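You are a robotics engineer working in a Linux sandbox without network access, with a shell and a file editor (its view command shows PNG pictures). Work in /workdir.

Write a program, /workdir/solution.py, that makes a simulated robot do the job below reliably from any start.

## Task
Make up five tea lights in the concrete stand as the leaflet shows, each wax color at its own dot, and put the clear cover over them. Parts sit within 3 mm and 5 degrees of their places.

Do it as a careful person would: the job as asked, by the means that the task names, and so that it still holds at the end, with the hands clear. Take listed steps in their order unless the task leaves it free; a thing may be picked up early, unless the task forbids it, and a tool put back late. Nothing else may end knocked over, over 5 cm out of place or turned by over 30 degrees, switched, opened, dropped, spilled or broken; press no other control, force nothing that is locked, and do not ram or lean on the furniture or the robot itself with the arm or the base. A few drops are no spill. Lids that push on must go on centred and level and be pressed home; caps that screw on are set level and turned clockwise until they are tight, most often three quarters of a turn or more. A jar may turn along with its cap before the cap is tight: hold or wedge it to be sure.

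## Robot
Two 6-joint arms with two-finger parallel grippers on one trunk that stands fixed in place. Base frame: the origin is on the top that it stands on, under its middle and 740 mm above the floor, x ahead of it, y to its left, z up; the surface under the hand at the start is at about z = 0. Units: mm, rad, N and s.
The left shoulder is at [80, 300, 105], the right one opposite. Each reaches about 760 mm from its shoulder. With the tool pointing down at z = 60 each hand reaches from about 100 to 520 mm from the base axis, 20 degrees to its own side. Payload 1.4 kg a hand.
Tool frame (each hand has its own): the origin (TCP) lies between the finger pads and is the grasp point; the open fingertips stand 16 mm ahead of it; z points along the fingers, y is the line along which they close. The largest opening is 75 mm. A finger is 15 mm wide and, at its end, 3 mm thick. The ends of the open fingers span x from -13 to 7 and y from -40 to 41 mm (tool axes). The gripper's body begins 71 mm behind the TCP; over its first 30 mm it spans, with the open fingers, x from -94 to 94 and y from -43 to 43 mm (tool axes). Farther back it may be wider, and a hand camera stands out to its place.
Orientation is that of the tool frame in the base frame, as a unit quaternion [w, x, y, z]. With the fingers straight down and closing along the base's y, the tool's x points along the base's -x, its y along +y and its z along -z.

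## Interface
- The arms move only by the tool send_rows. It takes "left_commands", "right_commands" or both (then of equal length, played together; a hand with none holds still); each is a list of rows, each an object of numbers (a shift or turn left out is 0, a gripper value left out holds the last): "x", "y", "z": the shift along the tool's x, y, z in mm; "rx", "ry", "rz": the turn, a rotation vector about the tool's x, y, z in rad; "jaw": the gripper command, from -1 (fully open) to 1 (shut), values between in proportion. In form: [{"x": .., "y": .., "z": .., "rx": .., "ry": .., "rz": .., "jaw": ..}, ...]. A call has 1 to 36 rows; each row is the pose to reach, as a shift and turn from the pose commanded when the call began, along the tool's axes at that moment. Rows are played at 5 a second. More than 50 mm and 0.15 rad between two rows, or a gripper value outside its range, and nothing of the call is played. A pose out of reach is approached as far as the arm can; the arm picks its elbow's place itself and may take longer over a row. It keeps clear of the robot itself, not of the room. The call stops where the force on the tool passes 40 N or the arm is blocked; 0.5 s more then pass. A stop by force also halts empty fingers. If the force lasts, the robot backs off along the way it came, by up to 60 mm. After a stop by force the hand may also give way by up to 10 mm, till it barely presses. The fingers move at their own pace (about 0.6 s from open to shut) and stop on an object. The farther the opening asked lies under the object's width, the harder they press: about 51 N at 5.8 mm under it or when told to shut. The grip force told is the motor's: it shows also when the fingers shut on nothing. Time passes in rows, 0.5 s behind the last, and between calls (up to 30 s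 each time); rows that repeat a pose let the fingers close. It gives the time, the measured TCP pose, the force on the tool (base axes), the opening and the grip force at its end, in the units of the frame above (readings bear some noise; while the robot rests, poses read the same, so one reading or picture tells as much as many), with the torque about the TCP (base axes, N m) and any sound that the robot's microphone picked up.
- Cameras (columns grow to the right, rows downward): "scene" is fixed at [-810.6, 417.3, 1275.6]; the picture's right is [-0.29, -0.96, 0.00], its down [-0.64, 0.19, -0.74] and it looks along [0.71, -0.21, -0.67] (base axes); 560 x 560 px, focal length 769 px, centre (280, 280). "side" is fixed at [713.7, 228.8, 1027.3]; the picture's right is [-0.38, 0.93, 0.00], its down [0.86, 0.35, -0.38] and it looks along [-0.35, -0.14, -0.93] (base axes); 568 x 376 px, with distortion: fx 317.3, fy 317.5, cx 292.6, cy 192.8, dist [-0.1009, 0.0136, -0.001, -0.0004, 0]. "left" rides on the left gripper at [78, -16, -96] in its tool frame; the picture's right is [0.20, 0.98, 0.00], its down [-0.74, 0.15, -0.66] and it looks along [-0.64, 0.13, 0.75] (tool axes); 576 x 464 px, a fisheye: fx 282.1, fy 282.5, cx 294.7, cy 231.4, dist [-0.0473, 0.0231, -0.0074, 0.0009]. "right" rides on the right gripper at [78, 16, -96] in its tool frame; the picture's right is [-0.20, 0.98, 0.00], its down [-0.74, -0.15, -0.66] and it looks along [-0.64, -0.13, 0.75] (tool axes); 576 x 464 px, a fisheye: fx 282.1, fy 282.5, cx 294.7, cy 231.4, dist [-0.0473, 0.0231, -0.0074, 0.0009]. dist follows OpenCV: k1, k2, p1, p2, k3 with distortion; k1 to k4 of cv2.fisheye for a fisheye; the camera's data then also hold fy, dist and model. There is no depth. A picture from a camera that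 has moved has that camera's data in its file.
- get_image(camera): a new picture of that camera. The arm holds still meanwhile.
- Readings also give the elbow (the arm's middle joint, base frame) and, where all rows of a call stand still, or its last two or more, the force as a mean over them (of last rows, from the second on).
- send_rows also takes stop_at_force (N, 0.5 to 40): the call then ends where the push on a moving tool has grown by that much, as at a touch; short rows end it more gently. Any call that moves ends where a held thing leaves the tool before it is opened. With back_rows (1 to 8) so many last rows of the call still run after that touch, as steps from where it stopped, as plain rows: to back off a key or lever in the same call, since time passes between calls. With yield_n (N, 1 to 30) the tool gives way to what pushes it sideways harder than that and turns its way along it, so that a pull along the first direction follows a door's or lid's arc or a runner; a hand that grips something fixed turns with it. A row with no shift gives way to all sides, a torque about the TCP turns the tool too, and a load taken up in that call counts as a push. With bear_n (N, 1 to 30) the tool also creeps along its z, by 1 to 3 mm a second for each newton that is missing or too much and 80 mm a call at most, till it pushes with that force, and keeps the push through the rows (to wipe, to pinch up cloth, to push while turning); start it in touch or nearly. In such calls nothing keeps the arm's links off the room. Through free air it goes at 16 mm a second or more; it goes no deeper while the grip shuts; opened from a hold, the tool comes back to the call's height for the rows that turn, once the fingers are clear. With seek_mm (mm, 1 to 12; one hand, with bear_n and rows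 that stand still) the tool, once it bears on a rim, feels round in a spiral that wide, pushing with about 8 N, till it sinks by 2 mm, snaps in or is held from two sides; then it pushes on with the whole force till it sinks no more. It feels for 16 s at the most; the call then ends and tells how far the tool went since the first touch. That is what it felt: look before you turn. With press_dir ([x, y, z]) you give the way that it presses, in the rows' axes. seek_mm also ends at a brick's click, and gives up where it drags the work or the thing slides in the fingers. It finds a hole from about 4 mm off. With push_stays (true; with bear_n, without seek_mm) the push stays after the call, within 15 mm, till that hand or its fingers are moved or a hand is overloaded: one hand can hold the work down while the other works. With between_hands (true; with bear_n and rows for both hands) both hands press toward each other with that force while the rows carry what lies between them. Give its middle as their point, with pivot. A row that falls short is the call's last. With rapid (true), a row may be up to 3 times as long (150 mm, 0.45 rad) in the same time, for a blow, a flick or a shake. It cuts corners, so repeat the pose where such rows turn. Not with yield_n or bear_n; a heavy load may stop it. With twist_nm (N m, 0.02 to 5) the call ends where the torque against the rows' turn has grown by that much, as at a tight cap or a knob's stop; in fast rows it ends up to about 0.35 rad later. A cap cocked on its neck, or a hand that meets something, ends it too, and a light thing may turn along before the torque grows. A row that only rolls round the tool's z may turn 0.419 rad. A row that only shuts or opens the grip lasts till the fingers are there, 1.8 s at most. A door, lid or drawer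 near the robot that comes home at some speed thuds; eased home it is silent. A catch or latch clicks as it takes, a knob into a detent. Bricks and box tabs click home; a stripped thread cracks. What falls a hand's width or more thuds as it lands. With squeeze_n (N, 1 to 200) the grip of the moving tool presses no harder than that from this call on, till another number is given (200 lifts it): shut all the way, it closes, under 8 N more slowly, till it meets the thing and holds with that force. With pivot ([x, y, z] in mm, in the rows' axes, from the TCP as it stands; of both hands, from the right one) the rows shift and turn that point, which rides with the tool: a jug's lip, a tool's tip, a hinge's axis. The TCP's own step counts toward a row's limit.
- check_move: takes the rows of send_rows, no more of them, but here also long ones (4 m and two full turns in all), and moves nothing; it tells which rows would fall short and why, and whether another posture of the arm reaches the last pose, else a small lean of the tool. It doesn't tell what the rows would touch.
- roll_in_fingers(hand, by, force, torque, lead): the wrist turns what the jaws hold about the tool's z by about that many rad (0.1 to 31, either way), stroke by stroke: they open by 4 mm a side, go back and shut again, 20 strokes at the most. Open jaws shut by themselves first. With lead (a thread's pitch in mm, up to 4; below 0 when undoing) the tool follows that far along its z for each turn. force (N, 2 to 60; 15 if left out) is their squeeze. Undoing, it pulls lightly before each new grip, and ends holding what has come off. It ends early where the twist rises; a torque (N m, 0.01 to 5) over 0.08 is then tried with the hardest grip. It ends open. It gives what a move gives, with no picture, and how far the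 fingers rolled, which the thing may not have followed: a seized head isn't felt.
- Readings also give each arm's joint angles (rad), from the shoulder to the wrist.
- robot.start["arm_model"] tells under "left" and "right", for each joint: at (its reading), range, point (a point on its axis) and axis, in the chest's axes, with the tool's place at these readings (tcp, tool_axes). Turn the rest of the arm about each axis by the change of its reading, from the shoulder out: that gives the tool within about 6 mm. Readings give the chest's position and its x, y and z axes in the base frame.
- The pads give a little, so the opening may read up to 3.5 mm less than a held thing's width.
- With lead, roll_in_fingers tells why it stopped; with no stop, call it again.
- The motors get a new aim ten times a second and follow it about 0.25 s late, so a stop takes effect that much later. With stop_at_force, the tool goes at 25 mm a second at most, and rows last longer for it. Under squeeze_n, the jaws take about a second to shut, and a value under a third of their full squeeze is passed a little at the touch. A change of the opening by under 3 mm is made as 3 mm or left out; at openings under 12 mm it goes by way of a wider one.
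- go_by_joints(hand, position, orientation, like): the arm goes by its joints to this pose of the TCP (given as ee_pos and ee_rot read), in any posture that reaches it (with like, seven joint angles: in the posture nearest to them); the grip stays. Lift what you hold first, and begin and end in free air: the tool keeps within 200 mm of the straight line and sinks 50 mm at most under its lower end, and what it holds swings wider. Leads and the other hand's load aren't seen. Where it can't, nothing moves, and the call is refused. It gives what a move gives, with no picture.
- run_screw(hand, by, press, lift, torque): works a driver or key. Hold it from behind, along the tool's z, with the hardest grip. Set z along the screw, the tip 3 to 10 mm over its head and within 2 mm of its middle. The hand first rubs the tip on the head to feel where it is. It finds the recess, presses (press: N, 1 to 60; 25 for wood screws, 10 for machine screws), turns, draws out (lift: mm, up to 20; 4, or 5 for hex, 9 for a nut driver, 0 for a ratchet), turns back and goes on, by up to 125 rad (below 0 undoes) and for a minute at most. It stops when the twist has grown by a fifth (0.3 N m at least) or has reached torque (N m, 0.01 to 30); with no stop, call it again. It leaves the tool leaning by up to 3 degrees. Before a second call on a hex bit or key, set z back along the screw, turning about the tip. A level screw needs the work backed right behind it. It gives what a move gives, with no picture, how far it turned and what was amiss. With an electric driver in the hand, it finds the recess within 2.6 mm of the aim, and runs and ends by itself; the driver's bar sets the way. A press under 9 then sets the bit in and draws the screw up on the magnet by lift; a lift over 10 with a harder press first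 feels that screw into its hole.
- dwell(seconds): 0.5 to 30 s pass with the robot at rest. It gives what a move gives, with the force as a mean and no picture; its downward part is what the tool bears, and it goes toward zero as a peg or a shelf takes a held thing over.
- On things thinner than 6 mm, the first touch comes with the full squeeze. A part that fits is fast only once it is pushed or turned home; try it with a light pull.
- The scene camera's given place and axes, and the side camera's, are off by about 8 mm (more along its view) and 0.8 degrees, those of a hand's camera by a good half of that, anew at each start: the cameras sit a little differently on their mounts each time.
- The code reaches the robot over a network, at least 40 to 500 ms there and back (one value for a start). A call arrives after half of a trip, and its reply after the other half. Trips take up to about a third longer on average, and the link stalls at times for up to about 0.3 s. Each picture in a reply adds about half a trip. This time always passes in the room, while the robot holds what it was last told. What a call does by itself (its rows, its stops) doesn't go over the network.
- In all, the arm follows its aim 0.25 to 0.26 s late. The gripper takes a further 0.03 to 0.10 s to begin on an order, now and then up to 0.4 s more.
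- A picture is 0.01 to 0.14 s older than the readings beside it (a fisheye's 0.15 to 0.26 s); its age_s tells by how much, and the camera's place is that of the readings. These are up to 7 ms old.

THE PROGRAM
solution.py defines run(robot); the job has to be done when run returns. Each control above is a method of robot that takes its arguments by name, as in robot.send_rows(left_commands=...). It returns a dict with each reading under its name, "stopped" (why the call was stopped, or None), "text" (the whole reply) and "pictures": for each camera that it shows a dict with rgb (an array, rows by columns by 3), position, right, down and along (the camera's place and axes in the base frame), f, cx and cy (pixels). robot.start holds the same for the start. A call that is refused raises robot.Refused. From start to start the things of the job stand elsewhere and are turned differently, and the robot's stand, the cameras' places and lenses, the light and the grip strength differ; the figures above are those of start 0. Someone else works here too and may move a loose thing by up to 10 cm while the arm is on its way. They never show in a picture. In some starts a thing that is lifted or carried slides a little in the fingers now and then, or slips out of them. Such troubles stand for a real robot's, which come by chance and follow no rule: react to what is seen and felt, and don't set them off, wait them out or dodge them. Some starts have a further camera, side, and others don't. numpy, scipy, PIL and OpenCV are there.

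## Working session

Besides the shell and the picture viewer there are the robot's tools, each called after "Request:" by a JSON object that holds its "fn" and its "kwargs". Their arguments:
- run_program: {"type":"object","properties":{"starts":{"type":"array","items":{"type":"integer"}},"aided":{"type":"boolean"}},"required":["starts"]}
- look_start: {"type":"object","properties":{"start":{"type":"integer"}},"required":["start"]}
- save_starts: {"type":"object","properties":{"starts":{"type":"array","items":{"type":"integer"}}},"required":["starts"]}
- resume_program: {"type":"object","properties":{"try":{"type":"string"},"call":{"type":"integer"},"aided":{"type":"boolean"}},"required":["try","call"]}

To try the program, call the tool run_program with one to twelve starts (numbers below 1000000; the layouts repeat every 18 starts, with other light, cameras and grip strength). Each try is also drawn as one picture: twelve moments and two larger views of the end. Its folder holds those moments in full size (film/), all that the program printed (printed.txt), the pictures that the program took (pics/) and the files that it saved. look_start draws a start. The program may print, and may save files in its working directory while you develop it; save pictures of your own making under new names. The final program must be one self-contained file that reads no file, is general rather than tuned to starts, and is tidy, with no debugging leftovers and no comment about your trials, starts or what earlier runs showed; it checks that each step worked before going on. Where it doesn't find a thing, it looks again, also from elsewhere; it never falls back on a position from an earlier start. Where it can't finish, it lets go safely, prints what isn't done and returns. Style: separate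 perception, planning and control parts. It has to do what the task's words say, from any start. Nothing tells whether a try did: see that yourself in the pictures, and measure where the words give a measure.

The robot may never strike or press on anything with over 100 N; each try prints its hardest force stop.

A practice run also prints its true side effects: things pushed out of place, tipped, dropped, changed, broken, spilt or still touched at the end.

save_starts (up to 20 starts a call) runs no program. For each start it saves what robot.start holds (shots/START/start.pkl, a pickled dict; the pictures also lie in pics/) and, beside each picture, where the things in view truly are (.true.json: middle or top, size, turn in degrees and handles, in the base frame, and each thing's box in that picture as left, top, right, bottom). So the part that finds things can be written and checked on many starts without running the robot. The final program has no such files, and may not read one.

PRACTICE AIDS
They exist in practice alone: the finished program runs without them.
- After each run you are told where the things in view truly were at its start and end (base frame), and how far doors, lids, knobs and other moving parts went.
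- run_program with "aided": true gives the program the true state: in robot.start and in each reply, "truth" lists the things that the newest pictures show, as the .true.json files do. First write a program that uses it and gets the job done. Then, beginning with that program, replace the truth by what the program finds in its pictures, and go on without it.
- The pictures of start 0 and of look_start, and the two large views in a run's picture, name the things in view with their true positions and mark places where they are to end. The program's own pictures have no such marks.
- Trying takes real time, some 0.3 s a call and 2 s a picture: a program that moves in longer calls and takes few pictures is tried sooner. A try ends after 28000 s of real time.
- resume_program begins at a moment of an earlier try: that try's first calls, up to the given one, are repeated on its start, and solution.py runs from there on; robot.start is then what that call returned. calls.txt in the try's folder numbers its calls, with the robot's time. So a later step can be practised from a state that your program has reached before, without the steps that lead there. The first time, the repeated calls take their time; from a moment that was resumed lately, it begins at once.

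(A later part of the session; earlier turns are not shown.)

```bash
cd /workdir && cat src/s5_scene.py src/s5_sight.py
```

```text
from s4_estimate import *  # dev
# ======================================================================================
# Perception, part 5: the map of the table
# ======================================================================================

LAYERS = ("cup", "wick", "wax")  # what goes into each pocket, in this order
FOUND, ABSENT, UNCLEAR = "found", "absent", "unclear"
GONE = 2  # so many looks in a row must lack a thing
ROUND_FREEDOM = [5.0, 5.0, 2.0, 0.004, 0.004, 0.001]
LONG_FREEDOM = [5.0, 5.0, 5.0, 0.03, 0.03, 0.05]
CELLS = grid(np.arange(-100.0, 860.0, 25.0), np.arange(-700.0, 760.0, 25.0), [0.0])[:, :, 0]


@dataclass
class Shot:
    """A hand camera's view, with the posture that it was taken in."""
    hand: str
    q: np.ndarray
    slack: float
    view: View


class Scene:
    """What is known of the things on the table, and what is in the stand."""

    def __init__(self, start, estimate):
        self.estimate = estimate
        self.things = []
        self.dot_votes = [Counter() for _ in POCKETS]
        self.filled = [0] * len(POCKETS)
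        self.carried = None
        self.own_view = {}
        for hand in HANDS:
            view = View(start["pictures"][hand], estimate.camera(hand))
            estimate.sight(hand, None, fit_fingers(view, estimate.tool(hand), start[hand + "_opening"]))
            view = View(start["pictures"][hand], estimate.camera(hand))
            view.hide_gripper(estimate.tool(hand), FULL_OPENING)
            self.own_view[hand] = view
        overviews = {name: self._masked(picture, name if name in HANDS else None, FULL_OPENING)
                     for name, picture in start["pictures"].items()}
        self.leaflet = None
        self.place_leaflet(list(overviews.values()))
        self.looks, self.grey_looks = np.zeros(CELLS.shape[:2]), np.zeros(CELLS.shape[:2])
        self.table = self._table_cells(overviews["scene"])

    def _table_cells(self, view):
        """The cells in reach that an overview doesn't show to be off the table."""
        view.hide_leaflet(self.leaflet, 10.0)
        maybe = (~view.shows(CELLS) | is_grey(view, CELLS, 0.3)).astype(np.uint8)
        in_reach = np.min([norm(CELLS - ARM_BASE[hand]) for hand in HANDS], 0) < 800.0
        beside = self.leaflet.local(CELLS)
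        return (cv2.dilate(maybe, np.ones((3, 3))) > 0) & in_reach & (leaflet_distance(beside) > 0.0) & (beside[..., 1] < 130.0)

    def bare_places(self):
        """Places with bare table all round."""
        bare = cv2.erode((self.grey_looks > 0.6 * self.looks).astype(np.uint8), np.ones((3, 3))) > 0
        return [place for place in CELLS[bare] if all(bearing(hand, place)[1] > 170.0 for hand in HANDS)]

    def solids(self, without=None):
        """Upright cylinders (x, y, top, radius) and boxes (pose, top), save a thing or a pocket's content."""
        things = [thing for thing in self.things if thing is not without]
        cylinders = [(*thing.place[:2], HEIGHT[thing.kind], 2.5 if thing.kind == "wick" else RADIUS[thing.kind] + 0.5)
                     for thing in things if thing.kind in RADIUS]
        for pocket, level in enumerate(self.filled):
            if level and pocket != without and self.one("stand"):
                cylinders.append((*self.pocket(pocket)[:2], SEAT_HEIGHT["cup"] + HEIGHT["cup"], RADIUS["cup"] + 0.8))
                cylinders += [(*self.pocket(pocket)[:2], SEAT_HEIGHT["wick"] + HEIGHT["wick"], 3.0)] * (level > 1)
        boxes = [(thing.pose, HEIGHT[thing.kind]) for thing in things if thing.kind not in RADIUS]
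        return np.reshape(cylinders, (-1, 4)), boxes

    def pocket(self, pocket):
        return self.one("stand").pose([POCKETS[pocket], 0.0, 0.0])

    def place_leaflet(self, views):
        robot = np.vstack([robot_spheres(hand, self.estimate.joints(hand))[0] for hand in HANDS])
        self.leaflet = find_leaflet(views, robot, self.leaflet)

    def _masked(self, picture, carrier, opening):
        view = View(picture, self.estimate.camera(carrier) if carrier else Camera(picture))
        view.hide_spheres(*mast_spheres())
        for hand in HANDS:
            if hand == carrier:
                view.hide_gripper(self.estimate.tool(hand), opening)
                view.hide_spheres(*column_spheres(hand))
            else:
                centres, radii = robot_spheres(hand, self.estimate.joints(hand))
                view.hide_spheres(centres, radii + 8.0)
        return view

    def shot(self, hand, picture, opening):
        view = self._masked(picture, hand, opening)
        view.hide_leaflet(self.leaflet, 8.0)
        return Shot(hand, self.estimate.q[hand], self.estimate.slack[hand], view)

    def of_kind(self, kind):
        """The things of a kind, save those that are missed at their places."""
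        return [thing for thing in self.things if thing.kind == kind and thing.misses < GONE]

    def one(self, kind):
        return next(iter(self.of_kind(kind)), None)

    def dot(self, pocket):
        return next((name for name, _ in self.dot_votes[pocket].most_common(1)), None)

    def lacking(self, kind):
        """How many more loose things of a kind there should be."""
        wanted = sum(level <= LAYERS.index(kind) for level in self.filled) if kind in LAYERS else 1
        return wanted - len(self.of_kind(kind)) - (self.carried is not None and self.carried.kind == kind)

    def lacking_colours(self):
        known = [thing.colour for thing in (*self.of_kind("wax"), self.carried) if thing is not None]
        return set(HUES) - set(known) - {self.dot(pocket) for pocket, level in enumerate(self.filled) if level == len(LAYERS)}

    def outline(self, kind, pose, eye, other_than=None):
        """The edges of a thing at a pose that other things leave in sight, and their share of them all."""
        local_eye = pose.local(eye)
        if kind == "stand":
            whole = stand_outline(local_eye, [LEDGE + HEIGHT["cup"] if level else 0.0 for level in self.filled])
        else:
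            whole = cover_outline(local_eye) if kind == "cover" else part_outline(kind, local_eye)
        hiding = [(thing.place + HEIGHT[thing.kind] * UP, RADIUS[thing.kind]) for thing in self.things
                  if thing.kind in ("cup", "wax") and thing is not other_than and thing.misses < GONE]
        if kind != "stand" and self.one("stand"):
            hiding += [(self.one("stand").pose([along, 0.0, 32.0 if any(self.filled) else 18.0]), 27.0)
                       for along in np.linspace(-100.0, 100.0, 9)]
        part = unhidden(whole, local_eye, [(*pose.local(top), radius) for top, radius in hiding])
        return part, len(part) / max(len(whole), 1)

    def match(self, view, kind, pose, reach, thing=None):
        """Fits a thing within `reach` of a pose. Returns the verdict and the fit."""
        eye = view.camera.pose.p
        distance = norm(eye - pose.p)
        steep_enough = eye[2] > distance * (0.25 if distance < 200.0 else 0.4 if kind in RADIUS else 0.3)
        if distance > (380.0 if kind == "wick" else 480.0) or not steep_enough:
            return UNCLEAR, None
        least = 0.45 if kind in RADIUS and thing else 0.55 if kind in RADIUS else 0.14 if thing and distance < 220.0 else 0.3
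        outline, share = self.outline(kind, pose, eye, thing)
        if len(outline) < 8 or share * view.shows(pose(outline.points)).mean() < least:
            return UNCLEAR, None
        if kind in RADIUS:
            found = fit(view, outline, search(view, outline, pose, reach), ROUND_FREEDOM)
        else:
            pose = search(view, outline, pose, reach, reach / 250.0)
            found = fit(view, self.outline(kind, pose, eye, thing)[0], pose, LONG_FREEDOM, (4.0, 3.0, 2.0, 1.5))
        found.seen *= share
        if found.seen > least and self._bears_out(view, kind, found, thing):
            return FOUND, found
        plain = found.seen > (0.85 if kind in RADIUS else 0.5) and distance < 300.0 and eye[2] > 0.55 * distance
        return ABSENT if plain and found.support < 0.55 else UNCLEAR, found

    @staticmethod
    def _bears_out(view, kind, found, thing):
        if kind in ("cup", "wax"):
            colour = colour_name(view, found.pose(circle(HEIGHT[kind] * UP, 10.0, BRIGHT, 16).points))
            if thing is not None:
                return found.support > 0.7 and (colour in (None, "yellow") if kind == "cup" else colour in (None, thing.colour))
            return found.support > 0.7 and (colour is not None) == (kind == "wax")
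        if kind == "wick":
            stem = stem_contrast(view, found.pose)
            return found.support > 0.75 and (stem is None or stem > 0.06)
        return found.support > 0.7 and len(found.outline) > (35 if kind == "stand" else 25)

    def track(self, shot, thing):
        """Looks for a thing at its place, and takes in what is seen."""
        view, estimate = shot.view, self.estimate
        view.camera = estimate.camera(shot.hand)
        scale = norm(view.camera.pose.p - thing.place) / view.camera.focal[0]
        reach = np.clip(3.5 * scale * estimate.doubt(shot.hand, thing) + 2.0, 4.0, 20.0)
        verdict, found = self.match(view, thing.kind, thing.pose, reach, thing)
        if verdict == FOUND and not self._take_in(shot, thing, found):
            estimate.loosen(thing, 3.0)
            verdict = FOUND if self._take_in(shot, thing, found) else UNCLEAR
        thing.misses += verdict == ABSENT
        return verdict

    def _take_in(self, shot, thing, found):
        view = shot.view
        if not self.estimate.sight(shot.hand, thing, found, 0.5 if thing.kind in ("cup", "cover") else 0.25):
            return False
        view.camera = self.estimate.camera(shot.hand)
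        thing.hits, thing.misses = thing.hits + 1, 0
        if thing.kind == "stand":
            for along, level, votes in zip(POCKETS, self.filled, self.dot_votes):
                name = None if level else colour_name(view, thing.pose(circle([along, 0.0, LEDGE], 5.0, BRIGHT, 12).points))
                votes.update([name] if name else [])
        return True

    def _add(self, shot, kind, found, colour=None):
        thing = self.estimate.add(kind, on_table(*found.pose.p[:2], found.pose.yaw))
        thing.colour = colour
        if self._take_in(shot, thing, found):
            self.enter(thing)

    def enter(self, thing):
        """Puts a thing on the map, in place of one like it that has been missed."""
        missed = [old for old in self.things if (old.kind, old.colour) == (thing.kind, thing.colour) and old.misses >= GONE]
        if missed:
            self.things.remove(min(missed, key=lambda old: norm(old.place - thing.place)))
        self.things.append(thing)

    def room(self, place, without=None):
        """Distance of a place from the nearest known thing."""
        distances = [leaflet_distance(self.leaflet.local(place)) + 10.0, norm(place[:2]) - 45.0]
        for thing in self.things:
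            local = thing.pose.local(place)[:2]
            if thing is not without and thing.misses < GONE:
                distances.append(norm(local) - RADIUS[thing.kind] if thing.kind in RADIUS else box_distance(np.abs(local) - OUTLINE))
        return min(distances)

    def discover(self, shot, kind):
        """Adds the things of a kind that a shot shows and the map lacks."""
        view = shot.view
        view.camera = self.estimate.camera(shot.hand)
        if kind == "stand":
            pose, score = stand_place(view)
            verdict, found = self.match(view, kind, pose, 14.0) if score > 0.7 else (UNCLEAR, None)
            ends = found.outline.points[:, 0] if verdict == FOUND else np.zeros(1)
            if (np.abs(ends) > BLOCK[0] - 1.0).sum() > 9 and found.support > 0.85:
                self._add(shot, kind, found)
            return
        for place in wax_places(view) if kind == "wax" else ring_places(view, kind):
            if self.room(place, self.one("cover")) > RADIUS[kind] / 2:
                verdict, found = self.match(view, kind, Pose(place), 6.0 if kind == "wax" else 2.0)
                if verdict == FOUND:
                    top = found.pose(circle(HEIGHT[kind] * UP, 10.0, BRIGHT, 16).points)
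                    colour = colour_name(view, top) if kind == "wax" else None
                    if colour is None or colour in self.lacking_colours():
                        self._add(shot, kind, found, colour)

    def replay(self, shots):
        """Goes through shots with each arm's posture recalled, and then returns to the present ones."""
        estimate = self.estimate
        present = {hand: (estimate.q[hand], estimate.slack[hand]) for hand in HANDS}
        for shot in shots:
            estimate.recall(shot.hand, shot.q, shot.slack)
            yield shot
            shot.view.shed()
        for hand in HANDS:
            estimate.recall(hand, *present[hand])

    def update(self, shot):
        """Tracks all things in a shot, the easiest first. Returns the verdict on each."""
        order = ("stand", "wax", "wick", "cup", "cover")
        return {thing: self.track(shot, thing) for thing in sorted(self.things, key=lambda thing: order.index(thing.kind))}

    def observe(self, shot):
        """Tracks what is on the map and adds what it lacks. Returns the verdict on each thing."""
        verdicts = self.update(shot)
        for kind in ("stand", *LAYERS):
            if self.lacking(kind) > 0:
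                self.discover(shot, kind)
        return verdicts

    def survey(self, shots):
        """Fills the map from shots. Stand and wax, which can't be mistaken, first settle the arms' errors."""
        for kinds in (("stand",), ("wax",), ("cup", "wick")):
            kinds = [kind for kind in kinds if self.lacking(kind) > 0]
            for shot in self.replay(shots if kinds else []):
                self.update(shot)
                for kind in kinds:
                    if kind != "stand" or self.lacking(kind):
                        self.discover(shot, kind)
        if self.lacking("cover"):
            pose, score = cover_place([shot.view for shot in shots], np.array([380.0, 80.0, 0.0]), 520.0)
            if score > 0.3:
                self.enter(self.estimate.add("cover", pose, 6.0))
        tally = Counter()
        for shot in self.replay(shots):
            for thing, verdict in self.update(shot).items():
                tally[thing] += (verdict == FOUND) - (verdict == ABSENT)
            shown = shows_well(shot.view, shot.view.camera, CELLS)
            self.looks += shown
            self.grey_looks += shown & is_grey(shot.view, CELLS, 0.55)
        self.things = [thing for thing in self.things if tally[thing] >= 0]
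        for kind in LAYERS:
            for thing in sorted(self.of_kind(kind), key=lambda thing: thing.hits)[:max(-self.lacking(kind), 0)]:
                self.things.remove(thing)
from s5_scene import *  # dev
# ======================================================================================
# Perception, part 6: parts in the fingers and in the stand
# ======================================================================================

HELD_FREEDOM = [2.0, 2.0, 2.0, 0.06, 0.06, 0.001]


@dataclass
class Load:
    """A part in the fingers. Its foot's pose is kept in the frame of the hand's camera."""
    kind: str
    colour: str
    seen: Pose

    def fit(self, view):
        pose = view.camera.pose @ self.seen
        outline = part_outline(self.kind, pose.local(view.camera.pose.p))
        return fit(view, outline, search(view, outline, pose, 3.0), HELD_FREEDOM)

    def hide(self, view):
        """Masks the part in a view of its hand's camera."""
        if self.kind in RADIUS:
            foot = circle(0.0 * UP, RADIUS[self.kind] + 1.0, BRIGHT, 24).points
            top = foot * (0.2 if self.kind == "wick" else 1.0) + HEIGHT[self.kind] * UP
            view.hide_hull((view.camera.pose @ self.seen)(np.vstack([foot, top])), 3)
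```

```bash
cd /workdir && cat src/s6_planning.py src/s6_transfers.py src/s7_control.py
```

```text
from s5_sight import *  # dev
# ======================================================================================
# Planning, part 1: clearances, routes and viewpoints
# ======================================================================================

TRAVEL_GAP = 12.0
UNREACHABLE = -1000.0


def other(hand):
    return HANDS[1 - HANDS.index(hand)]


def sphere_gaps(centres, radii, others, other_radii):
    """The least gap between each batch entry's spheres and some other spheres."""
    squares = (centres**2).sum(-1)[..., None] + (others**2).sum(-1) - 2.0 * centres @ others.T
    return ((np.sqrt(np.maximum(squares, 0.0)) - other_radii).min(-1) - radii).min(-1)


def fixture_gaps(leaflet, centres, radii):
    """The least gap between each batch entry's spheres and the table, the leaflet, the wall behind it and the mast."""
    beside = leaflet.local(centres)
    wall = LEAFLET[2, 1] + 25.0 - beside[..., 1] - 0.08 * np.abs(beside[..., 0])
    gaps = np.min([centres[..., 2], leaflet_distance(beside) - 8.0, wall], 0) - radii
    return np.minimum(gaps.min(-1), sphere_gaps(centres, radii, *mast_spheres()))


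def stance(hand, angle, out, height, pitch=0.0, roll=0.0):
    """A TCP pose by its bearing from the arm's base, its lean outward and its roll."""
    return Pose(ARM_BASE[hand] + out * heading(angle) + height * UP, tool_axes(angle, pitch) @ turn(2, roll))


@cache
def rest_pose(leaflet, hand):
    """A folded posture that leaves the middle of the table to the other arm."""
    outward = 1.0 if hand == "left" else -1.0
    poses = [stance(hand, outward * angle, 200.0, 170.0, 0.12) for angle in np.arange(0.9, -1.0, -0.05)]
    return max(poses, key=lambda pose: min(fixture_gaps(leaflet, *robot_spheres(hand, inverse(hand, pose), column=False)), 25.0))


class Space:
    """What one arm has to keep clear of, with the opening and the load (spheres) that it has.

    The other arm is taken to be where it is, or at rest if the move is planned `ahead`.
    """

    def __init__(self, scene, hand, opening, load=None, without=None, ahead=False):
        self.scene, self.hand = scene, hand
        self.cylinders, self.boxes = scene.solids(without)
        q = inverse(other(hand), rest_pose(scene.leaflet, other(hand))) if ahead else scene.estimate.joints(other(hand))
        self.other_arm = robot_spheres(other(hand), q)
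        self.centres, self.radii = gripper_spheres(hand, opening)
        if load is not None:
            self.centres, self.radii = np.vstack([self.centres, load[0]]), np.r_[self.radii, load[1]]

    def angles(self, poses):
        return self.scene.estimate.angles_for(self.hand, poses)

    def gaps(self, poses):
        """The least room left at each of a batch of TCP poses."""
        q = self.angles(poses)
        gaps, reached = np.full(len(q), UNREACHABLE), joint_margin(q) > 0.0
        if reached.any():
            gaps[reached] = self._gaps(poses[reached], q[reached])
        return gaps

    def _gaps(self, poses, q):
        arm, arm_radii = arm_spheres(self.hand, q)
        gripper = self.centres @ poses.R.transpose(0, 2, 1) + poses.p[:, None]
        centres, radii = np.concatenate([arm, gripper], 1), np.r_[arm_radii, self.radii]
        gaps = [gripper[..., 2]]
        for x, y, top, radius in self.cylinders:
            gaps.append(box_distance(np.stack([norm(gripper[..., :2] - [x, y]) - radius, gripper[..., 2] - top], -1)))
        for pose, top in self.boxes:
            gaps.append(box_distance(np.abs(pose.local(gripper)) - [*OUTLINE, top]))
        own = norm(gripper[:, :, None] - arm[:, None, :8]) - arm_radii[:8] - self.radii[:, None]
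        return np.min([(np.min(gaps, 0) - self.radii).min(1), fixture_gaps(self.scene.leaflet, centres, radii),
                       sphere_gaps(centres, radii, *self.other_arm) - 22.0, own.min((1, 2)),
                       sphere_gaps(gripper, self.radii, *column_spheres(self.hand)) - 3.0], 0)


def sweep(hand, start, goal, step):
    """Poses that lead from start to goal round the arm's base, each within a row of the last."""
    (turn_from, out_from), (turn_to, out_to) = bearing(hand, start.p), bearing(hand, goal.p)
    axes = turn(2, -turn_from) @ start.R
    spin = to_rotvec(turn(2, -turn_to) @ goal.R @ axes.T)
    roll = inverse(hand, goal)[5] - inverse(hand, start)[5]
    if abs(roll) > 0.8 * np.pi and (spin @ axes[:, 2]) * roll < 0:
        spin -= 2 * np.pi * unit(spin)
    swing = turn_to - turn_from
    length = norm(np.array([swing * max(out_from, out_to), out_to - out_from, goal.p[2] - start.p[2]]))
    count = int(max(length / step, (abs(swing) + norm(spin)) / 0.135)) + 1
    poses = []
    for share in np.arange(1, count + 1) / count:
        angle = turn_from + share * swing
        place = ARM_BASE[hand] + (out_from + share * (out_to - out_from)) * heading(angle)
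        height = start.p[2] + share * (goal.p[2] - start.p[2])
        poses.append(Pose(at_height(place, height), turn(2, angle) @ from_rotvec(share * spin) @ axes))
    return poses


def leant(space, pose):
    """The pose, leant outward as far as the joints need."""
    if joint_margin(space.angles(pose)) > 0.0:
        return pose
    across = heading(bearing(space.hand, pose.p)[0] - np.pi / 2)
    poses = batch([Pose(pose.p, from_rotvec(lean * across) @ pose.R) for lean in np.arange(0.0, 0.8, 0.02)])
    return poses[np.argmax(joint_margin(space.angles(poses)) > 0.005)]


def route(space, start, goal, step=30.0):
    """Poses of a clear way from start to goal, as low and direct as there is one, or None."""
    hand = space.hand

    def stop_over(pose, height, reach):
        angle, out = bearing(hand, pose.p)
        return leant(space, Pose(at_height(ARM_BASE[hand] + min(out, reach) * heading(angle), height), pose.R))

    ends = np.maximum(space.gaps(batch([start, goal])), -60.0)
    if ends[1] < -6.0:
        return None
    top = max(start.p[2], goal.p[2])
    best, best_spare = None, -TRAVEL_GAP / 2
    for rise, reach in [(None, None), *itertools.product((0.0, 20.0, 50.0, 100.0, 170.0), (np.inf, 500.0, 380.0, 260.0))]:
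        stops = [] if rise is None else [stop_over(pose, top + rise, reach) for pose in (start, goal)]
        poses = [leant(space, pose) for origin, stop in itertools.pairwise([start, *stops, goal])
                 if norm(origin.step_to(stop)) > 1e-3 for pose in sweep(hand, origin, stop, step)] or [goal]
        way = batch(poses)
        needed = np.minimum(ends[0] + 0.15 * norm(way.p - start.p), ends[1] + 0.15 * norm(way.p - goal.p))
        spare = (space.gaps(way) - np.minimum(needed - 1.0, TRAVEL_GAP)).min()
        if spare >= 0.0:
            return poses
        if spare > best_spare:
            best, best_spare = poses, spare
    return best


def viewpoints(scene, hands, interest, count):
    """For each hand, poses that show most of the cells of interest, above all those seldom seen."""
    rings = [(170.0, 110.0, -0.25), (230.0, 115.0, -0.12), (340.0, 125.0, 0.1), (430.0, 140.0, 0.27),
             (520.0, 140.0, 0.5), (600.0, 130.0, 0.72)]
    cells, worth = CELLS[interest > 0], interest[interest > 0]
    choices, shown = [], []
    for hand in hands:
        space, camera = Space(scene, hand, FULL_OPENING, ahead=True), scene.estimate.camera(hand)
        poses = batch([leant(space, stance(hand, angle, *ring, roll))
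                       for ring in rings for angle in np.arange(-2.1, 2.11, 0.21) for roll in (-1.2, -0.5, 0.0, 0.5, 1.2)])
        for index in np.flatnonzero(space.gaps(poses) > 25.0):
            eye = poses[index] @ scene.estimate.seat(hand)
            halfway = scene.leaflet.local((cells + eye.p) / 2)
            choices.append((hand, poses[index]))
            shown.append(shows_well(scene.own_view[hand], camera.at(eye), cells) & (leaflet_distance(halfway) > 0.0))
    chosen = {hand: [] for hand in hands}
    shown = np.array(shown, float)
    for _ in range(count if choices else 0):
        best = np.argmax(shown @ worth)
        if shown[best] @ worth > 0.0:
            chosen[choices[best][0]].append(choices[best][1])
            worth = worth * (1.0 - 0.65 * shown[best])
            shown[best] = 0.0
    return {hand: sorted(poses, key=lambda pose: bearing(hand, pose.p)[0]) for hand, poses in chosen.items()}
from s6_planning import *  # dev
# ======================================================================================
# Planning, part 2: how to take hold of a part and where to put it
# ======================================================================================

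# A cup is pinched by its wall, as it would buckle if it were squeezed across.
WALL = 19.3
OPEN_FOR = {"cup": 17.0, "wick": 20.0, "wax": 50.0, "cover": FULL_OPENING}
RELEASE_TO = {"cup": 13.0, "wick": 13.0, "wax": 43.0, "cover": 72.0}
BITE = {"cup": 9.0, "wick": 7.0, "wax": 7.0, "cover": 20.0}  # how far below a part's top the fingertips go
DEEP_BITE = {"cup": 11.0, "wick": 14.0, "wax": 12.0, "cover": 20.0}  # the same, where it goes down on the table
RELEASE_HEIGHT = {"cup": 12.5, "wick": 12.8, "wax": 22.5, "cover": LEDGE}  # of a part's foot, in the stand
AIM_HEIGHT = {"cup": 23.0, "wick": 24.0, "wax": 47.0, "cover": 26.0}  # where it is lined up
CARRY_HEIGHT = {"cup": 42.0, "wick": 42.0, "wax": 54.0, "cover": 52.0}  # where it comes in over the stand
YAWS = np.radians(np.arange(0.0, 360.0, 12.0))
PITCHES = np.radians(np.arange(-15.0, 50.0, 3.0))
NO_WAY = 1000.0


@dataclass
class Transfer:
    """One hand takes a part at `hold` (the TCP's pose from the part's foot) and puts it down turned to `yaw`."""
    hand: str
    hold: Pose
    yaw: float
    cost: float
    spot: np.ndarray = None  # a place on the table, if the part can't go straight into the stand


def holds(kind, hand, bite, yaws=YAWS, along=0.0):
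    """TCP poses relative to a part's foot, for each pitch and yaw."""
    pitch, yaw = grid(PITCHES, yaws).reshape(-1, 2).T
    axes = tool_axes(yaw, pitch)
    middle = np.stack([-2.0 + 4.0 * np.clip(pitch / 0.5, -1.0, 1.0), 0.0 * pitch, FINGERTIP - 0.4 + 0.0 * pitch], -1)
    if kind == "cup":
        middle[:, 1] = -WALL if hand == "left" else WALL
        along = -2.0 * (1.0 - pitch[:, None] / 0.37)
    return Pose((HEIGHT[kind] - bite) * UP + along * heading(yaw) - (axes @ middle[..., None])[..., 0], axes)


def backed_off(poses, distance):
    """Poses drawn back, halfway between along the fingers and straight up."""
    return poses.shifted(distance * unit(UP - poses.R[..., 2]))


def load_spheres(kind, pose):
    """Spheres that cover a part with its foot at `pose` in the tool frame."""
    if kind == "cover":
        centres, radius = grid(np.linspace(-112.0, 112.0, 12), [-15.0, 15.0], [15.0, 28.0]).reshape(-1, 3), 17.0
    elif kind == "wick":
        centres, radius = np.vstack([circle(3.0 * UP, 4.0, BRIGHT, 4).points, 12.0 * UP]), 4.0
    else:
        centres, radius = circle(HEIGHT[kind] / 2 * UP, RADIUS[kind] - 10.0, BRIGHT, 6).points, 12.0
    return pose(centres), np.full(len(centres), radius)


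def pose_costs(space, stages, least_gap=1.5):
    """How awkward a move through the stages is, for each entry of the batches."""
    gaps = np.min([space.gaps(poses) for poses in stages], 0)
    q = np.array([space.angles(poses) for poses in stages])
    strain = np.maximum(0.1 - joint_margin(q), 0.0).max(0) * 8.0 + np.maximum(0.7 - q[..., 2], 0.0).max(0) * 3.0
    return np.where(gaps > least_gap, 0.3 * np.maximum(7.0 - gaps, 0.0) + strain + 0.1 * np.abs(q[0, :, 5]), NO_WAY)


def table_costs(scene, hand, kind, place, hold, thing):
    """Costs of taking a part from a place on the table, or of putting it there."""
    space = Space(scene, hand, OPEN_FOR[kind], without=thing, ahead=True)
    return pose_costs(space, [backed_off(hold.shifted(place), distance) for distance in (0.0, 15.0, 32.0)])


def pocket_costs(scene, hand, kind, pocket, hold):
    space = Space(scene, hand, RELEASE_TO[kind], without=pocket, ahead=True)
    heights = (RELEASE_HEIGHT[kind], AIM_HEIGHT[kind], max(AIM_HEIGHT[kind], 36.0))
    return pose_costs(space, [hold.shifted(scene.pocket(pocket) + height * UP) for height in heights])


def join(hand, hold, take, put, pitch_cost, spot=None, yaws=YAWS):
    """The cheapest transfer, given the costs of taking and of putting by pitch and yaw."""
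    take, put = take.reshape(len(PITCHES), -1), put.reshape(len(PITCHES), -1)
    costs = take.min(1) + put.min(1) + pitch_cost * np.abs(PITCHES + 0.05)
    best = costs.argmin()
    return Transfer(hand, hold[best * len(yaws) + take[best].argmin()], yaws[put[best].argmin()], costs[best], spot)


def cheapest(transfers):
    return min(transfers, key=lambda transfer: transfer.cost)


def plan_transfer(scene, thing, pocket, hands=HANDS):
    """The best way to bring a round part to a pocket: straight, or first to a spot on the table."""
    kind = thing.kind
    hold, deep = ({hand: holds(kind, hand, bite[kind]) for hand in HANDS} for bite in (BITE, DEEP_BITE))
    puts = {hand: pocket_costs(scene, hand, kind, pocket, hold[hand]) for hand in HANDS}

    def straight_from(place, hands):
        return cheapest([join(hand, hold[hand], table_costs(scene, hand, kind, place, hold[hand], thing), puts[hand], 8.0)
                         for hand in hands])

    best = straight_from(thing.place, hands)
    if best.cost < 5.0:
        return best
    putter = min(HANDS, key=lambda hand: join(hand, hold[hand], 0.0 * puts[hand], puts[hand], 8.0).cost)
    for hand in hands:
        take = table_costs(scene, hand, kind, thing.place, deep[hand], thing)
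        for spot in free_spots(scene, thing, {hand, putter})[:4] if take.min() < NO_WAY else []:
            first = join(hand, deep[hand], take, table_costs(scene, hand, kind, spot, deep[hand], thing), 1.0, spot)
            first.cost += 2.5 + straight_from(spot, [putter]).cost
            best = cheapest([best, first])
    return best if best.cost < NO_WAY else None


def free_spots(scene, thing, hands):
    """Free places on the table in easy reach of the hands, the best first."""
    spots = np.reshape([place for place in scene.bare_places() if norm(place - thing.place) > 40.0], (-1, 3))
    room = np.array([scene.room(spot, thing) for spot in spots])
    stretch = np.max([np.abs(norm(spots - ARM_BASE[hand]) - 330.0) for hand in hands], 0)
    costs = np.maximum(75.0 - room, 0.0) * 4.0 + np.maximum(stretch - 70.0, 0.0) * 2.0 + 0.2 * norm(spots - thing.place)
    return [spots[index] for index in np.argsort(costs) if room[index] > RADIUS[thing.kind] + 15.0]


def plan_cover(scene, cover):
    """The best way to bring the cover over the stand, held as near its middle as can be."""
    stand = scene.one("stand")
    ends, transfers = np.array([0.0, np.pi]), []
    for hand, along in itertools.product(HANDS, (0.0, -12.0, 12.0, -25.0, 25.0, -45.0, 45.0)):
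        space = Space(scene, hand, FULL_OPENING, without=cover, ahead=True)
        hold, fitted = (holds("cover", hand, BITE["cover"], thing.pose.yaw + ends, along) for thing in (cover, stand))
        take = pose_costs(space, [hold.shifted(cover.place + rise * UP) for rise in (0.0, 8.0)])
        put = pose_costs(space, [fitted.shifted(stand.place + height * UP) for height in (LEDGE, CARRY_HEIGHT["cover"] - 4.0)])
        transfers.append(join(hand, hold, take + 0.06 * abs(along), put, 3.0, yaws=stand.pose.yaw + ends))
    best = cheapest(transfers)
    return best if best.cost < NO_WAY else None
from s6_transfers import *  # dev
# ======================================================================================
# Control, part 1: one arm's moves and grip
# ======================================================================================

# Friction leaves each joint up to 0.01 rad off its aim. A small shake that dies away lets it slip home.
SHAKE = np.array([0.008, 0.014, 0.0, 0.0, 0.012, 0.01])
FADE = np.r_[np.arange(1.3, 0.15, -0.1) * np.tile([1.0, -1.0], 6), 0.0]


class Setback(Exception):
    """A step didn't work."""


def read_pose(reply, hand):
    w, x, y, z = reply[hand + "_ee_rot"]
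    return Pose(reply[hand + "_ee_pos"], Rotation.from_quat([x, y, z, w]).as_matrix())


def shake_at(hand, q, sideways):
    """Amplitudes of the shake; those of shoulder, elbow and wrist pitch leave the TCP in its place."""
    origins, _ = link_frames(hand, q)
    levers = (origins[-1] - np.array(origins[:3])) @ turn(2, q[0])
    still = np.cross(levers[:, 0], levers[:, 2])
    amplitudes = SHAKE * sideways
    amplitudes[1:4] = np.clip(SHAKE[1] * still / still[0], -0.035, 0.035)
    return amplitudes


class Arm:
    """Moves one hand to true poses, through the estimate of its errors."""

    def __init__(self, robot, hand, estimate):
        self.robot, self.hand, self.estimate = robot, hand, estimate
        self.reply = robot.start
        self.aim = self.reading

    @property
    def reading(self):
        return read_pose(self.reply, self.hand)

    @property
    def tool(self):
        return self.estimate.tool(self.hand)

    @property
    def opening(self):
        return max(self.reply[self.hand + "_opening"], 0.0)

    @property
    def force(self):
        return np.array(self.reply[self.hand + "_wrist_force"])

    def play(self, aims, opening=None, **options):
        """Sends poses, in the readings' terms, as rows. Returns why the call was stopped, if it was."""
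        for first in range(0, len(aims), 36):
            rows = []
            for aim in aims[first:first + 36]:
                step = self.aim.inverse() @ aim
                rows.append(dict(zip(("x", "y", "z", "rx", "ry", "rz"), np.r_[step.p, to_rotvec(step.R)].tolist())))
                if opening is not None:
                    rows[-1]["jaw"] = float(1.0 - 2.0 * opening / FULL_OPENING)
            self.reply = self.robot.send_rows(**{self.hand + "_commands": rows}, **options)
            self.estimate.follow(self.hand, self.reading)
            lag = self.reading.step_to(aim)
            stopped = self.reply["stopped"] or ("it fell short" if norm(lag[:3]) > 14.0 or norm(lag[3:]) > 0.12 else None)
            self.aim = self.reading if stopped else aim
            if stopped:
                return stopped
        return None

    def move(self, aims, opening=None):
        stopped = self.play(aims, opening)
        if stopped:
            raise Setback(f"the {self.hand} arm was stopped on its way ({stopped})")

    def travel(self, poses, opening=None):
        """Follows a route through free air."""
        aims = [self.aim]
        for pose in poses:
            change = aims[-1].step_to(self.estimate.reading_for(self.hand, pose))
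            count = int(max(norm(change[:3]) / 48.0, norm(change[3:]) / 0.145)) + 1
            aims += [aims[-1].nudged(change * (k + 1) / count) for k in range(count)]
        self.move(aims[1:] + aims[-1:], opening)

    def glide(self, pose, sideways=True):
        """Moves straight and exactly to a pose near by, shaking the joints free of their friction."""
        goal = self.estimate.reading_for(self.hand, pose)
        change = self.aim.step_to(goal)
        count = int(max(norm(change[:3]) / 10.0, norm(change[3:]) / 0.05)) + 1
        way = [self.aim.nudged(change * (k + 1) / count) for k in range(count)]
        lead, way = way[:-3], way[-3:] + [goal] * len(FADE)
        amplitudes = shake_at(self.hand, inverse(self.hand, goal), sideways)
        self.move(lead + [forward(self.hand, inverse(self.hand, aim) + share * amplitudes) for aim, share in zip(way, FADE)])
        self.estimate.shake(self.hand, sideways)
        miss = self.aim.step_to(self.reading) * (1.0 if sideways else 0.5)
        self.aim = self.aim.nudged(miss * (0.5 if norm(miss[:3]) < 1.2 else 0.85))

    def grip(self, opening, squeeze=200.0, rows=2):
        self.play([self.aim] * rows, opening, squeeze_n=squeeze)
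        return self.opening
```

```bash
cd /workdir && cat src/s8_hand.py src/s9_job.py exp/dev.py lg.py
```

```text
from s7_control import *  # dev
# ======================================================================================
# Control, part 2: one hand's skills, each checked by its camera
# ======================================================================================

TRAVEL_HEIGHT = 50.0  # nothing on the table stands this tall
SQUEEZE = {"cup": 8.0, "wick": 8.0, "wax": 8.0, "cover": 14.0}
HELD_OPENING = {"cup": (1.5, 8.0), "wick": (0.6, 3.5), "wax": (33.0, 37.5), "cover": (54.0, 60.0)}


class Hand:
    """Takes an arm to places, and picks and puts parts with it."""

    def __init__(self, robot, name, scene):
        self.robot, self.name, self.scene = robot, name, scene
        self.arm = Arm(robot, name, scene.estimate)
        self.load = None
        self.parked = False

    @property
    def held(self):
        """The pose of the load's foot in the tool frame."""
        return self.scene.estimate.seat(self.name) @ self.load.seen

    def space(self, opening=None, without=None):
        load = load_spheres(self.load.kind, self.held) if self.load else None
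        return Space(self.scene, self.name, self.arm.opening if opening is None else opening, load, without)

    def go(self, pose, opening=None):
        space = self.space(opening)
        way = route(space, self.arm.tool, leant(space, pose))
        if way is None:
            raise Setback(f"the {self.name} arm has no clear way")
        self.parked = False
        self.arm.travel(way, opening)

    def park(self):
        if not self.parked:
            self.go(rest_pose(self.scene.leaflet, self.name))
            self.parked = True

    def rise(self, height):
        """Goes straight up."""
        space, start = self.space(), self.arm.tool
        self.arm.travel([leant(space, start.shifted(rise * UP)) for rise in np.linspace(0.0, height, int(height / 13.0) + 2)[1:]])

    def withdraw(self):
        """Draws the open fingers back and up, above all things."""
        space, start = self.space(), self.arm.tool
        height = max(TRAVEL_HEIGHT + 3.0 - start([0.0, 0.0, FINGERTIP])[2], 10.0)
        self.arm.travel([leant(space, backed_off(start, distance)) for distance in np.linspace(0.0, height, 4)[1:]])

    def shoot(self):
        picture = self.robot.get_image(camera=self.name)["pictures"][self.name]
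        return self.scene.shot(self.name, picture, self.arm.opening)

    def look(self):
        """Takes a picture into the map. Returns the verdict on each thing."""
        shot = self.shoot()
        if self.load:
            self.load.hide(shot.view)
        return self.scene.observe(shot)

    def sight(self, thing):
        """Looks for a thing at its place on the map."""
        if self.look().get(thing) != FOUND and self.look().get(thing) != FOUND:
            thing.misses = max(thing.misses, GONE if thing.kind in RADIUS else 0)
            raise Setback(f"the {thing.kind} isn't seen where it was")

    def line_up(self, thing, goal, within, sideways=True):
        """Corrects the hand till its camera shows it at goal(), a pose that goes by the thing."""
        for attempt in range(4):
            self.arm.glide(leant(self.space(), goal()), sideways or attempt > 0)
            self.sight(thing)
            miss = self.arm.tool.p - goal().p
            if norm(miss * [1.0, 1.0, 0.6]) < within * (1.0 + 0.2 * attempt):
                return

    def grasp(self, kind):
        least, most = HELD_OPENING[kind]
        if not least < self.arm.grip(0.0, SQUEEZE[kind], rows=6) < most:
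            raise Setback(f"the fingers didn't close on the {kind}")

    def take_up(self, thing, pose):
        self.scene.things.remove(thing)
        self.scene.carried = self.load = Load(thing.kind, thing.colour, self.scene.estimate.camera(self.name).pose.inverse() @ pose)
        self.rise(TRAVEL_HEIGHT)
        self.look()

    def pick(self, thing, hold):
        """Takes a round part from the table and lifts it."""
        kind = thing.kind
        tips = hold([0.0, 0.0, FINGERTIP])[2]

        def above(distance):
            return backed_off(hold.shifted(thing.place), distance)

        self.go(above(TRAVEL_HEIGHT - tips), OPEN_FOR[kind])
        self.sight(thing)
        self.line_up(thing, lambda: above(HEIGHT[kind] + 5.0 - tips), 2.0)
        self.line_up(thing, lambda: above(0.0), 1.2, sideways=False)
        self.grasp(kind)
        self.scene.estimate.loosen(thing, 2.0)
        self.sight(thing)
        self.take_up(thing, on_table(*thing.place[:2], facing(self.arm.tool)))

    def pick_cover(self, cover, hold):
        """Measures the cover from beyond its corners, where its edges show, and lifts it."""
        hold = on_table(0.0, 0.0, -cover.pose.yaw) @ hold
        for side in (-45.0, 45.0):
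            self.go(cover.pose @ hold.shifted(turn(2, facing(hold)) @ [-85.0, side, 45.0]), FULL_OPENING)
            self.arm.glide(self.arm.tool)
            self.look()
        self.go(cover.pose @ Pose(30.0 * UP) @ hold)
        self.arm.glide(leant(self.space(), cover.pose @ Pose(24.0 * UP) @ hold))
        self.look()
        self.arm.glide(cover.pose @ hold)
        self.look()
        self.grasp("cover")
        tool = self.arm.tool
        middle = cover.place + tool.R[:, 1] * ((at_height(tool.p, 0.0) - cover.place) @ tool.R[:, 1])
        self.take_up(cover, on_table(*middle[:2], facing(tool)))

    def carrying_to(self, place, yaw):
        """The tool pose that has the load upright with its foot at a place."""
        return Pose(place, turn(2, yaw)) @ self.held.inverse()

    def release(self, opening):
        self.arm.grip(opening)
        self.scene.carried = self.load = None

    def put_down(self, spot, yaw):
        """Stands the load on the table."""
        load = self.load
        self.go(self.carrying_to(spot + TRAVEL_HEIGHT * UP, yaw))
        self.look()
        self.arm.glide(self.carrying_to(spot + 8.0 * UP, yaw))
        self.arm.glide(self.carrying_to(spot + 0.5 * UP, yaw), sideways=False)
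        self.release(OPEN_FOR[load.kind])
        thing = self.scene.estimate.add(load.kind, on_table(*spot[:2]), 3.0)
        thing.colour = load.colour
        self.scene.enter(thing)
        self.withdraw()
        self.sight(thing)

    def put_in(self, pocket, yaw):
        """Lowers a round load into a pocket of the stand and lets go of it."""
        scene, kind, stand = self.scene, self.load.kind, self.scene.one("stand")

        def over(height):
            return self.carrying_to(scene.pocket(pocket) + height * UP, yaw)

        self.go(over(CARRY_HEIGHT[kind]))
        self.sight(stand)
        self.line_up(stand, lambda: over(AIM_HEIGHT[kind]), 0.8)
        if kind == "wick":
            self.line_up(stand, lambda: over(RELEASE_HEIGHT[kind]), 0.7, sideways=False)
        else:
            self.arm.glide(over(RELEASE_HEIGHT[kind]), sideways=False)
            self.look()
        self.release(RELEASE_TO[kind])
        scene.filled[pocket] += 1
        scene.estimate.loosen(stand, 0.3)
        self.withdraw()
        self.look()

    def put_cover(self, yaw):
        """Hooks one corner of the cover over the stand's block, draws it snug and lets the cover down level."""
        stand = self.scene.one("stand")

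        def over(height, aside=0.0, tilt=0.0):
            frame = on_table(*stand.place[:2], yaw + wrap(stand.pose.yaw - yaw, np.pi))
            return frame @ Pose((aside, aside, height), turn(0, -tilt)) @ self.held.inverse()

        self.go(over(CARRY_HEIGHT["cover"]))
        self.sight(stand)
        self.line_up(stand, lambda: over(CARRY_HEIGHT["cover"] - 4.0), 1.5)
        self.line_up(stand, lambda: over(AIM_HEIGHT["cover"], 2.0, 0.07), 1.0)
        self.arm.glide(over(13.0, 2.0, 0.07), sideways=False)
        self.look()
        self.arm.glide(over(12.0, -1.5, 0.07))
        self.look()
        self.arm.glide(over(7.0, -1.0))
        self.look()
        self.release(RELEASE_TO["cover"])
        self.withdraw()
        self.look()
from s8_hand import *  # dev
# ======================================================================================
# The job
# ======================================================================================


class Job:
    def __init__(self, robot):
        start = robot.start
        estimate = Estimate({hand: read_pose(start, hand) for hand in HANDS},
                            {hand: Camera(start["pictures"][hand]) for hand in HANDS})
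        self.scene = Scene(start, estimate)
        self.hands = {hand: Hand(robot, hand, self.scene) for hand in HANDS}

    def hand(self, name):
        """A hand to work with, with the other one out of its way."""
        self.hands[other(name)].park()
        return self.hands[name]

    def survey(self, interest, count):
        """Looks over the cells of interest with both hands' cameras."""
        shots = []
        for name, poses in viewpoints(self.scene, HANDS, interest * self.scene.table, count).items():
            for pose in poses:
                try:
                    self.hand(name).go(pose, FULL_OPENING)
                    shots.append(self.hands[name].shoot())
                except Setback:
                    continue
        self.scene.survey(shots)

    def find_all(self):
        scene = self.scene
        for count in (22, 12, 12):
            if all(scene.lacking(kind) <= 0 for kind in HEIGHT):
                return
            self.survey(0.4**scene.looks, count)

    def bring(self, thing, pocket):
        transfer = plan_transfer(self.scene, thing, pocket)
        if transfer is None:
            raise Setback(f"a {thing.kind} is out of reach")
        hand = self.hand(transfer.hand)
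        hand.pick(thing, transfer.hold)
        if transfer.spot is None:
            hand.put_in(pocket, transfer.yaw)
        else:
            hand.put_down(transfer.spot, transfer.yaw)

    def fill(self, layer):
        scene, kind = self.scene, LAYERS[layer]
        tried = Counter()
        for _ in range(14):
            pockets = [pocket for pocket, level in enumerate(scene.filled) if level == layer]
            choices = [(thing, pocket) for thing in scene.of_kind(kind) for pocket in pockets
                       if thing.colour in (None, scene.dot(pocket)) and tried[thing] < 2]
            if not choices:
                return
            thing, pocket = min(choices, key=lambda choice: (tried[choice[0]], choice[1], norm(choice[0].place - scene.one("stand").place)))
            try:
                self.bring(thing, pocket)
            except Setback as setback:
                print(setback)
                tried[thing] += 1
                for hand in self.hands.values():
                    if hand.load or hand.arm.tool.p[2] < 60:
                        hand.release(OPEN_FOR[kind])
                        hand.withdraw()

    def close(self):
        cover = self.scene.one("cover")
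        transfer = cover and plan_cover(self.scene, cover)
        if transfer is None:
            raise Setback("the cover is out of reach")
        hand = self.hand(transfer.hand)
        hand.pick_cover(cover, transfer.hold)
        hand.put_cover(transfer.yaw)

    def run(self):
        self.find_all()
        for layer in range(len(LAYERS)):
            self.fill(layer)
        print(self.scene.filled)
        self.close()
        for hand in self.hands.values():
            hand.park()


def run(robot):
    Job(robot).run()
import pickle, time, sys, traceback, os
class Recorder:
    """dev only: records replies (without pixels), the call stack and the program's beliefs"""
    def __init__(s, robot): s._r = robot; s.start = robot.start; s.Refused = robot.Refused; s.log = []; s.job = None
    def __getattr__(s, name):
        f = getattr(s._r, name)
        def call(**k):
            stack = []; fr = sys._getframe(1)
            while fr and fr.f_code.co_name != 'run': stack.append(fr.f_code.co_name); fr = fr.f_back
            if s.log and s.job: s.log[-1]['after'] = belief(s.job)
            t = time.time(); r = f(**k)
            slim = {n: v for n, v in r.items() if n not in ('pictures', 'text')}
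            slim['pictures'] = {c: {n: v for n, v in p.items() if n != 'rgb'} for c, p in r.get('pictures', {}).items()}
            s.log.append(dict(name=name, args=k, reply=slim, tag='/'.join(stack[::-1]), t=t, dt=time.time() - t, cpu=time.process_time(), text=r.get('text', '') if r.get('stopped') else '')); return r
        return call
    def save(s): pickle.dump((s.start, s.log), open('rec.pkl', 'wb'))
def belief(job):
    sc = job.scene; e = sc.estimate; P = lambda T: (T.p, T.R)
    return dict(tool={h: P(e.tool(h)) for h in HANDS}, cam={h: P(e.camera(h).pose) for h in HANDS}, filled=list(sc.filled), leaflet=P(sc.leaflet),
                things=[(t.kind, t.colour, e.mean[t.state].copy(), t.hits, t.misses) for t in sc.things],
                load=sc.carried and (sc.carried.kind, P(sc.carried.seen)), opening={h: job.hands[h].arm.opening for h in HANDS})
_run, _init = run, Job.__init__
def run(robot):
    robot = Recorder(robot)
    def init(job, r): _init(job, r); robot.job = job
    Job.__init__ = init
    t = time.time()
    try: _run(robot)
    except Exception: traceback.print_exc(limit=-4, file=sys.stdout)
    finally:
        if robot.log and robot.job: robot.log[-1]['after'] = belief(robot.job)
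        robot.save(); import resource
        print(f'[{len(robot.log)} calls {time.time() - t:.0f}s cpu {time.process_time():.0f}s {resource.getrusage(0).ru_maxrss >> 10}MB {os.uname().nodename[:6]}]')
"""lg.py run [first last] : prints the log of a dev run ; lg.py run -p no... : pictures with beliefs"""
from ds import *
from s9_job import *
def P(t): return Pose(*t)
def short(tag): return '/'.join(t for t in tag.split('/') if t not in ('play','shoot','<lambda>','fill','bring','find_all'))
def near(T,kind,p,col=None):
    c=[t for t in T if kind_of(t['name'])==kind]
    return min(c,key=lambda t:norm(np.array(t['centre'][:2])-p[:2])) if c else None
def show(run,a=0,b=10**9,only=None):
    s,log=load(run)
    for e in log[max(a-1,0):b]:
        r=e['reply']; B=e.get('after')
        if only and only not in e['tag']: continue
        if e['name']=='send_rows':
            h='left' if 'left_commands' in e['args'] else 'right'; rows=e['args'][h+'_commands']; T=P(B['tool'][h])
            print(e['no'],h[0],short(e['tag']),len(rows),np.array([rows[-1][k] for k in 'xyz']).round(1),'tcp',T.p.round(1),f"p{np.degrees(np.arccos(-T.R[2,2])):.0f} op {r[h+'_opening']} g {r[h+'_gripper_force']}",'F',r[h+'_wrist_force'],r['stopped'] or '')
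        else: print(e['no'],'   PIC' if e['name']=='get_image' else e['name'],short(e['tag']))
def prior(log,no):
    return next(e['after'] for e in log[no-2::-1] if 'after' in e)
def view_of(log,no,after=True):
    e=log[no-1]; (h,p),=e['reply']['pictures'].items(); B=e['after'] if after else prior(log,no)
    v=View(rgb(p),Camera(p).at(P(B['cam'][h]))); v.hide_gripper(P(B['tool'][h]),B['opening'][h]); return h,v,B
def pic(log,no,sc=1.,box=None,marks=True):
    h,v,B=view_of(log,no); im=cv2.resize(v.raw[...,::-1],None,fx=sc,fy=sc,interpolation=cv2.INTER_CUBIC); eye=v.camera.pose.p
    items=[(k,on_table(*x),(0,0,255) if m else (0,255,0)) for k,c,x,hi,m in B['things']]
    if B['load']: items.append((B['load'][0],v.camera.pose@P(B['load'][1]),(0,255,255)))
    for k,T,col in items if marks else []:
        o=stand_outline(T.local(eye),[32. if l else 0 for l in B['filled']]) if k=='stand' else lines(np.roll(rectangle(OUTLINE,42),1,0),rectangle(OUTLINE,42),0,4.) if k=='cover' else part_outline(k,T.local(eye))
        pts=T(o.points); pts=pts[v.camera.pose.local(pts)[:,2]>0]
        for q in v.camera.project(pts): cv2.circle(im,tuple(np.round((q+.5)*sc-.5).astype(int)),0 if sc<2 else 1,col,-1)
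    if box: im=im[int(box[1]*sc):int(box[3]*sc),int(box[0]*sc):int(box[2]*sc)].copy()
    cv2.putText(im,f"{no} {short(log[no-1]['tag'])}",(3,14),0,.45,(0,255,255)); return im
def sheet(ims,cols,out='/workdir/tmp/m.png'):
    ims=list(ims)
    while len(ims)%cols: ims.append(ims[0]*0)
    cv2.imwrite(out,np.vstack([np.hstack(ims[i:i+cols]) for i in range(0,len(ims),cols)]))
def rundir(x): return x if '/' in x else f'/workdir/runs/{int(x.split("_")[0]):03d}_start{x.split("_")[1]}'
if __name__=='__main__':
    a=sys.argv[1:]; run=rundir(a[0])
    if len(a)>1 and a[1] in('-p','-z','-Z'):
        s,log=load(run); z=a[1]; nos=[int(n) for n in a[2:]]
        sheet([pic(log,n,*{'-p':(1.,None),'-z':(1.6,(120,70,480,330)),'-Z':(3.,(210,130,390,290))}[z]) for n in nos],min(3,len(nos)))
    elif len(a)>1 and not a[1].isdigit(): show(run,only=a[1])
    else: show(run,*map(int,a[1:]))
```

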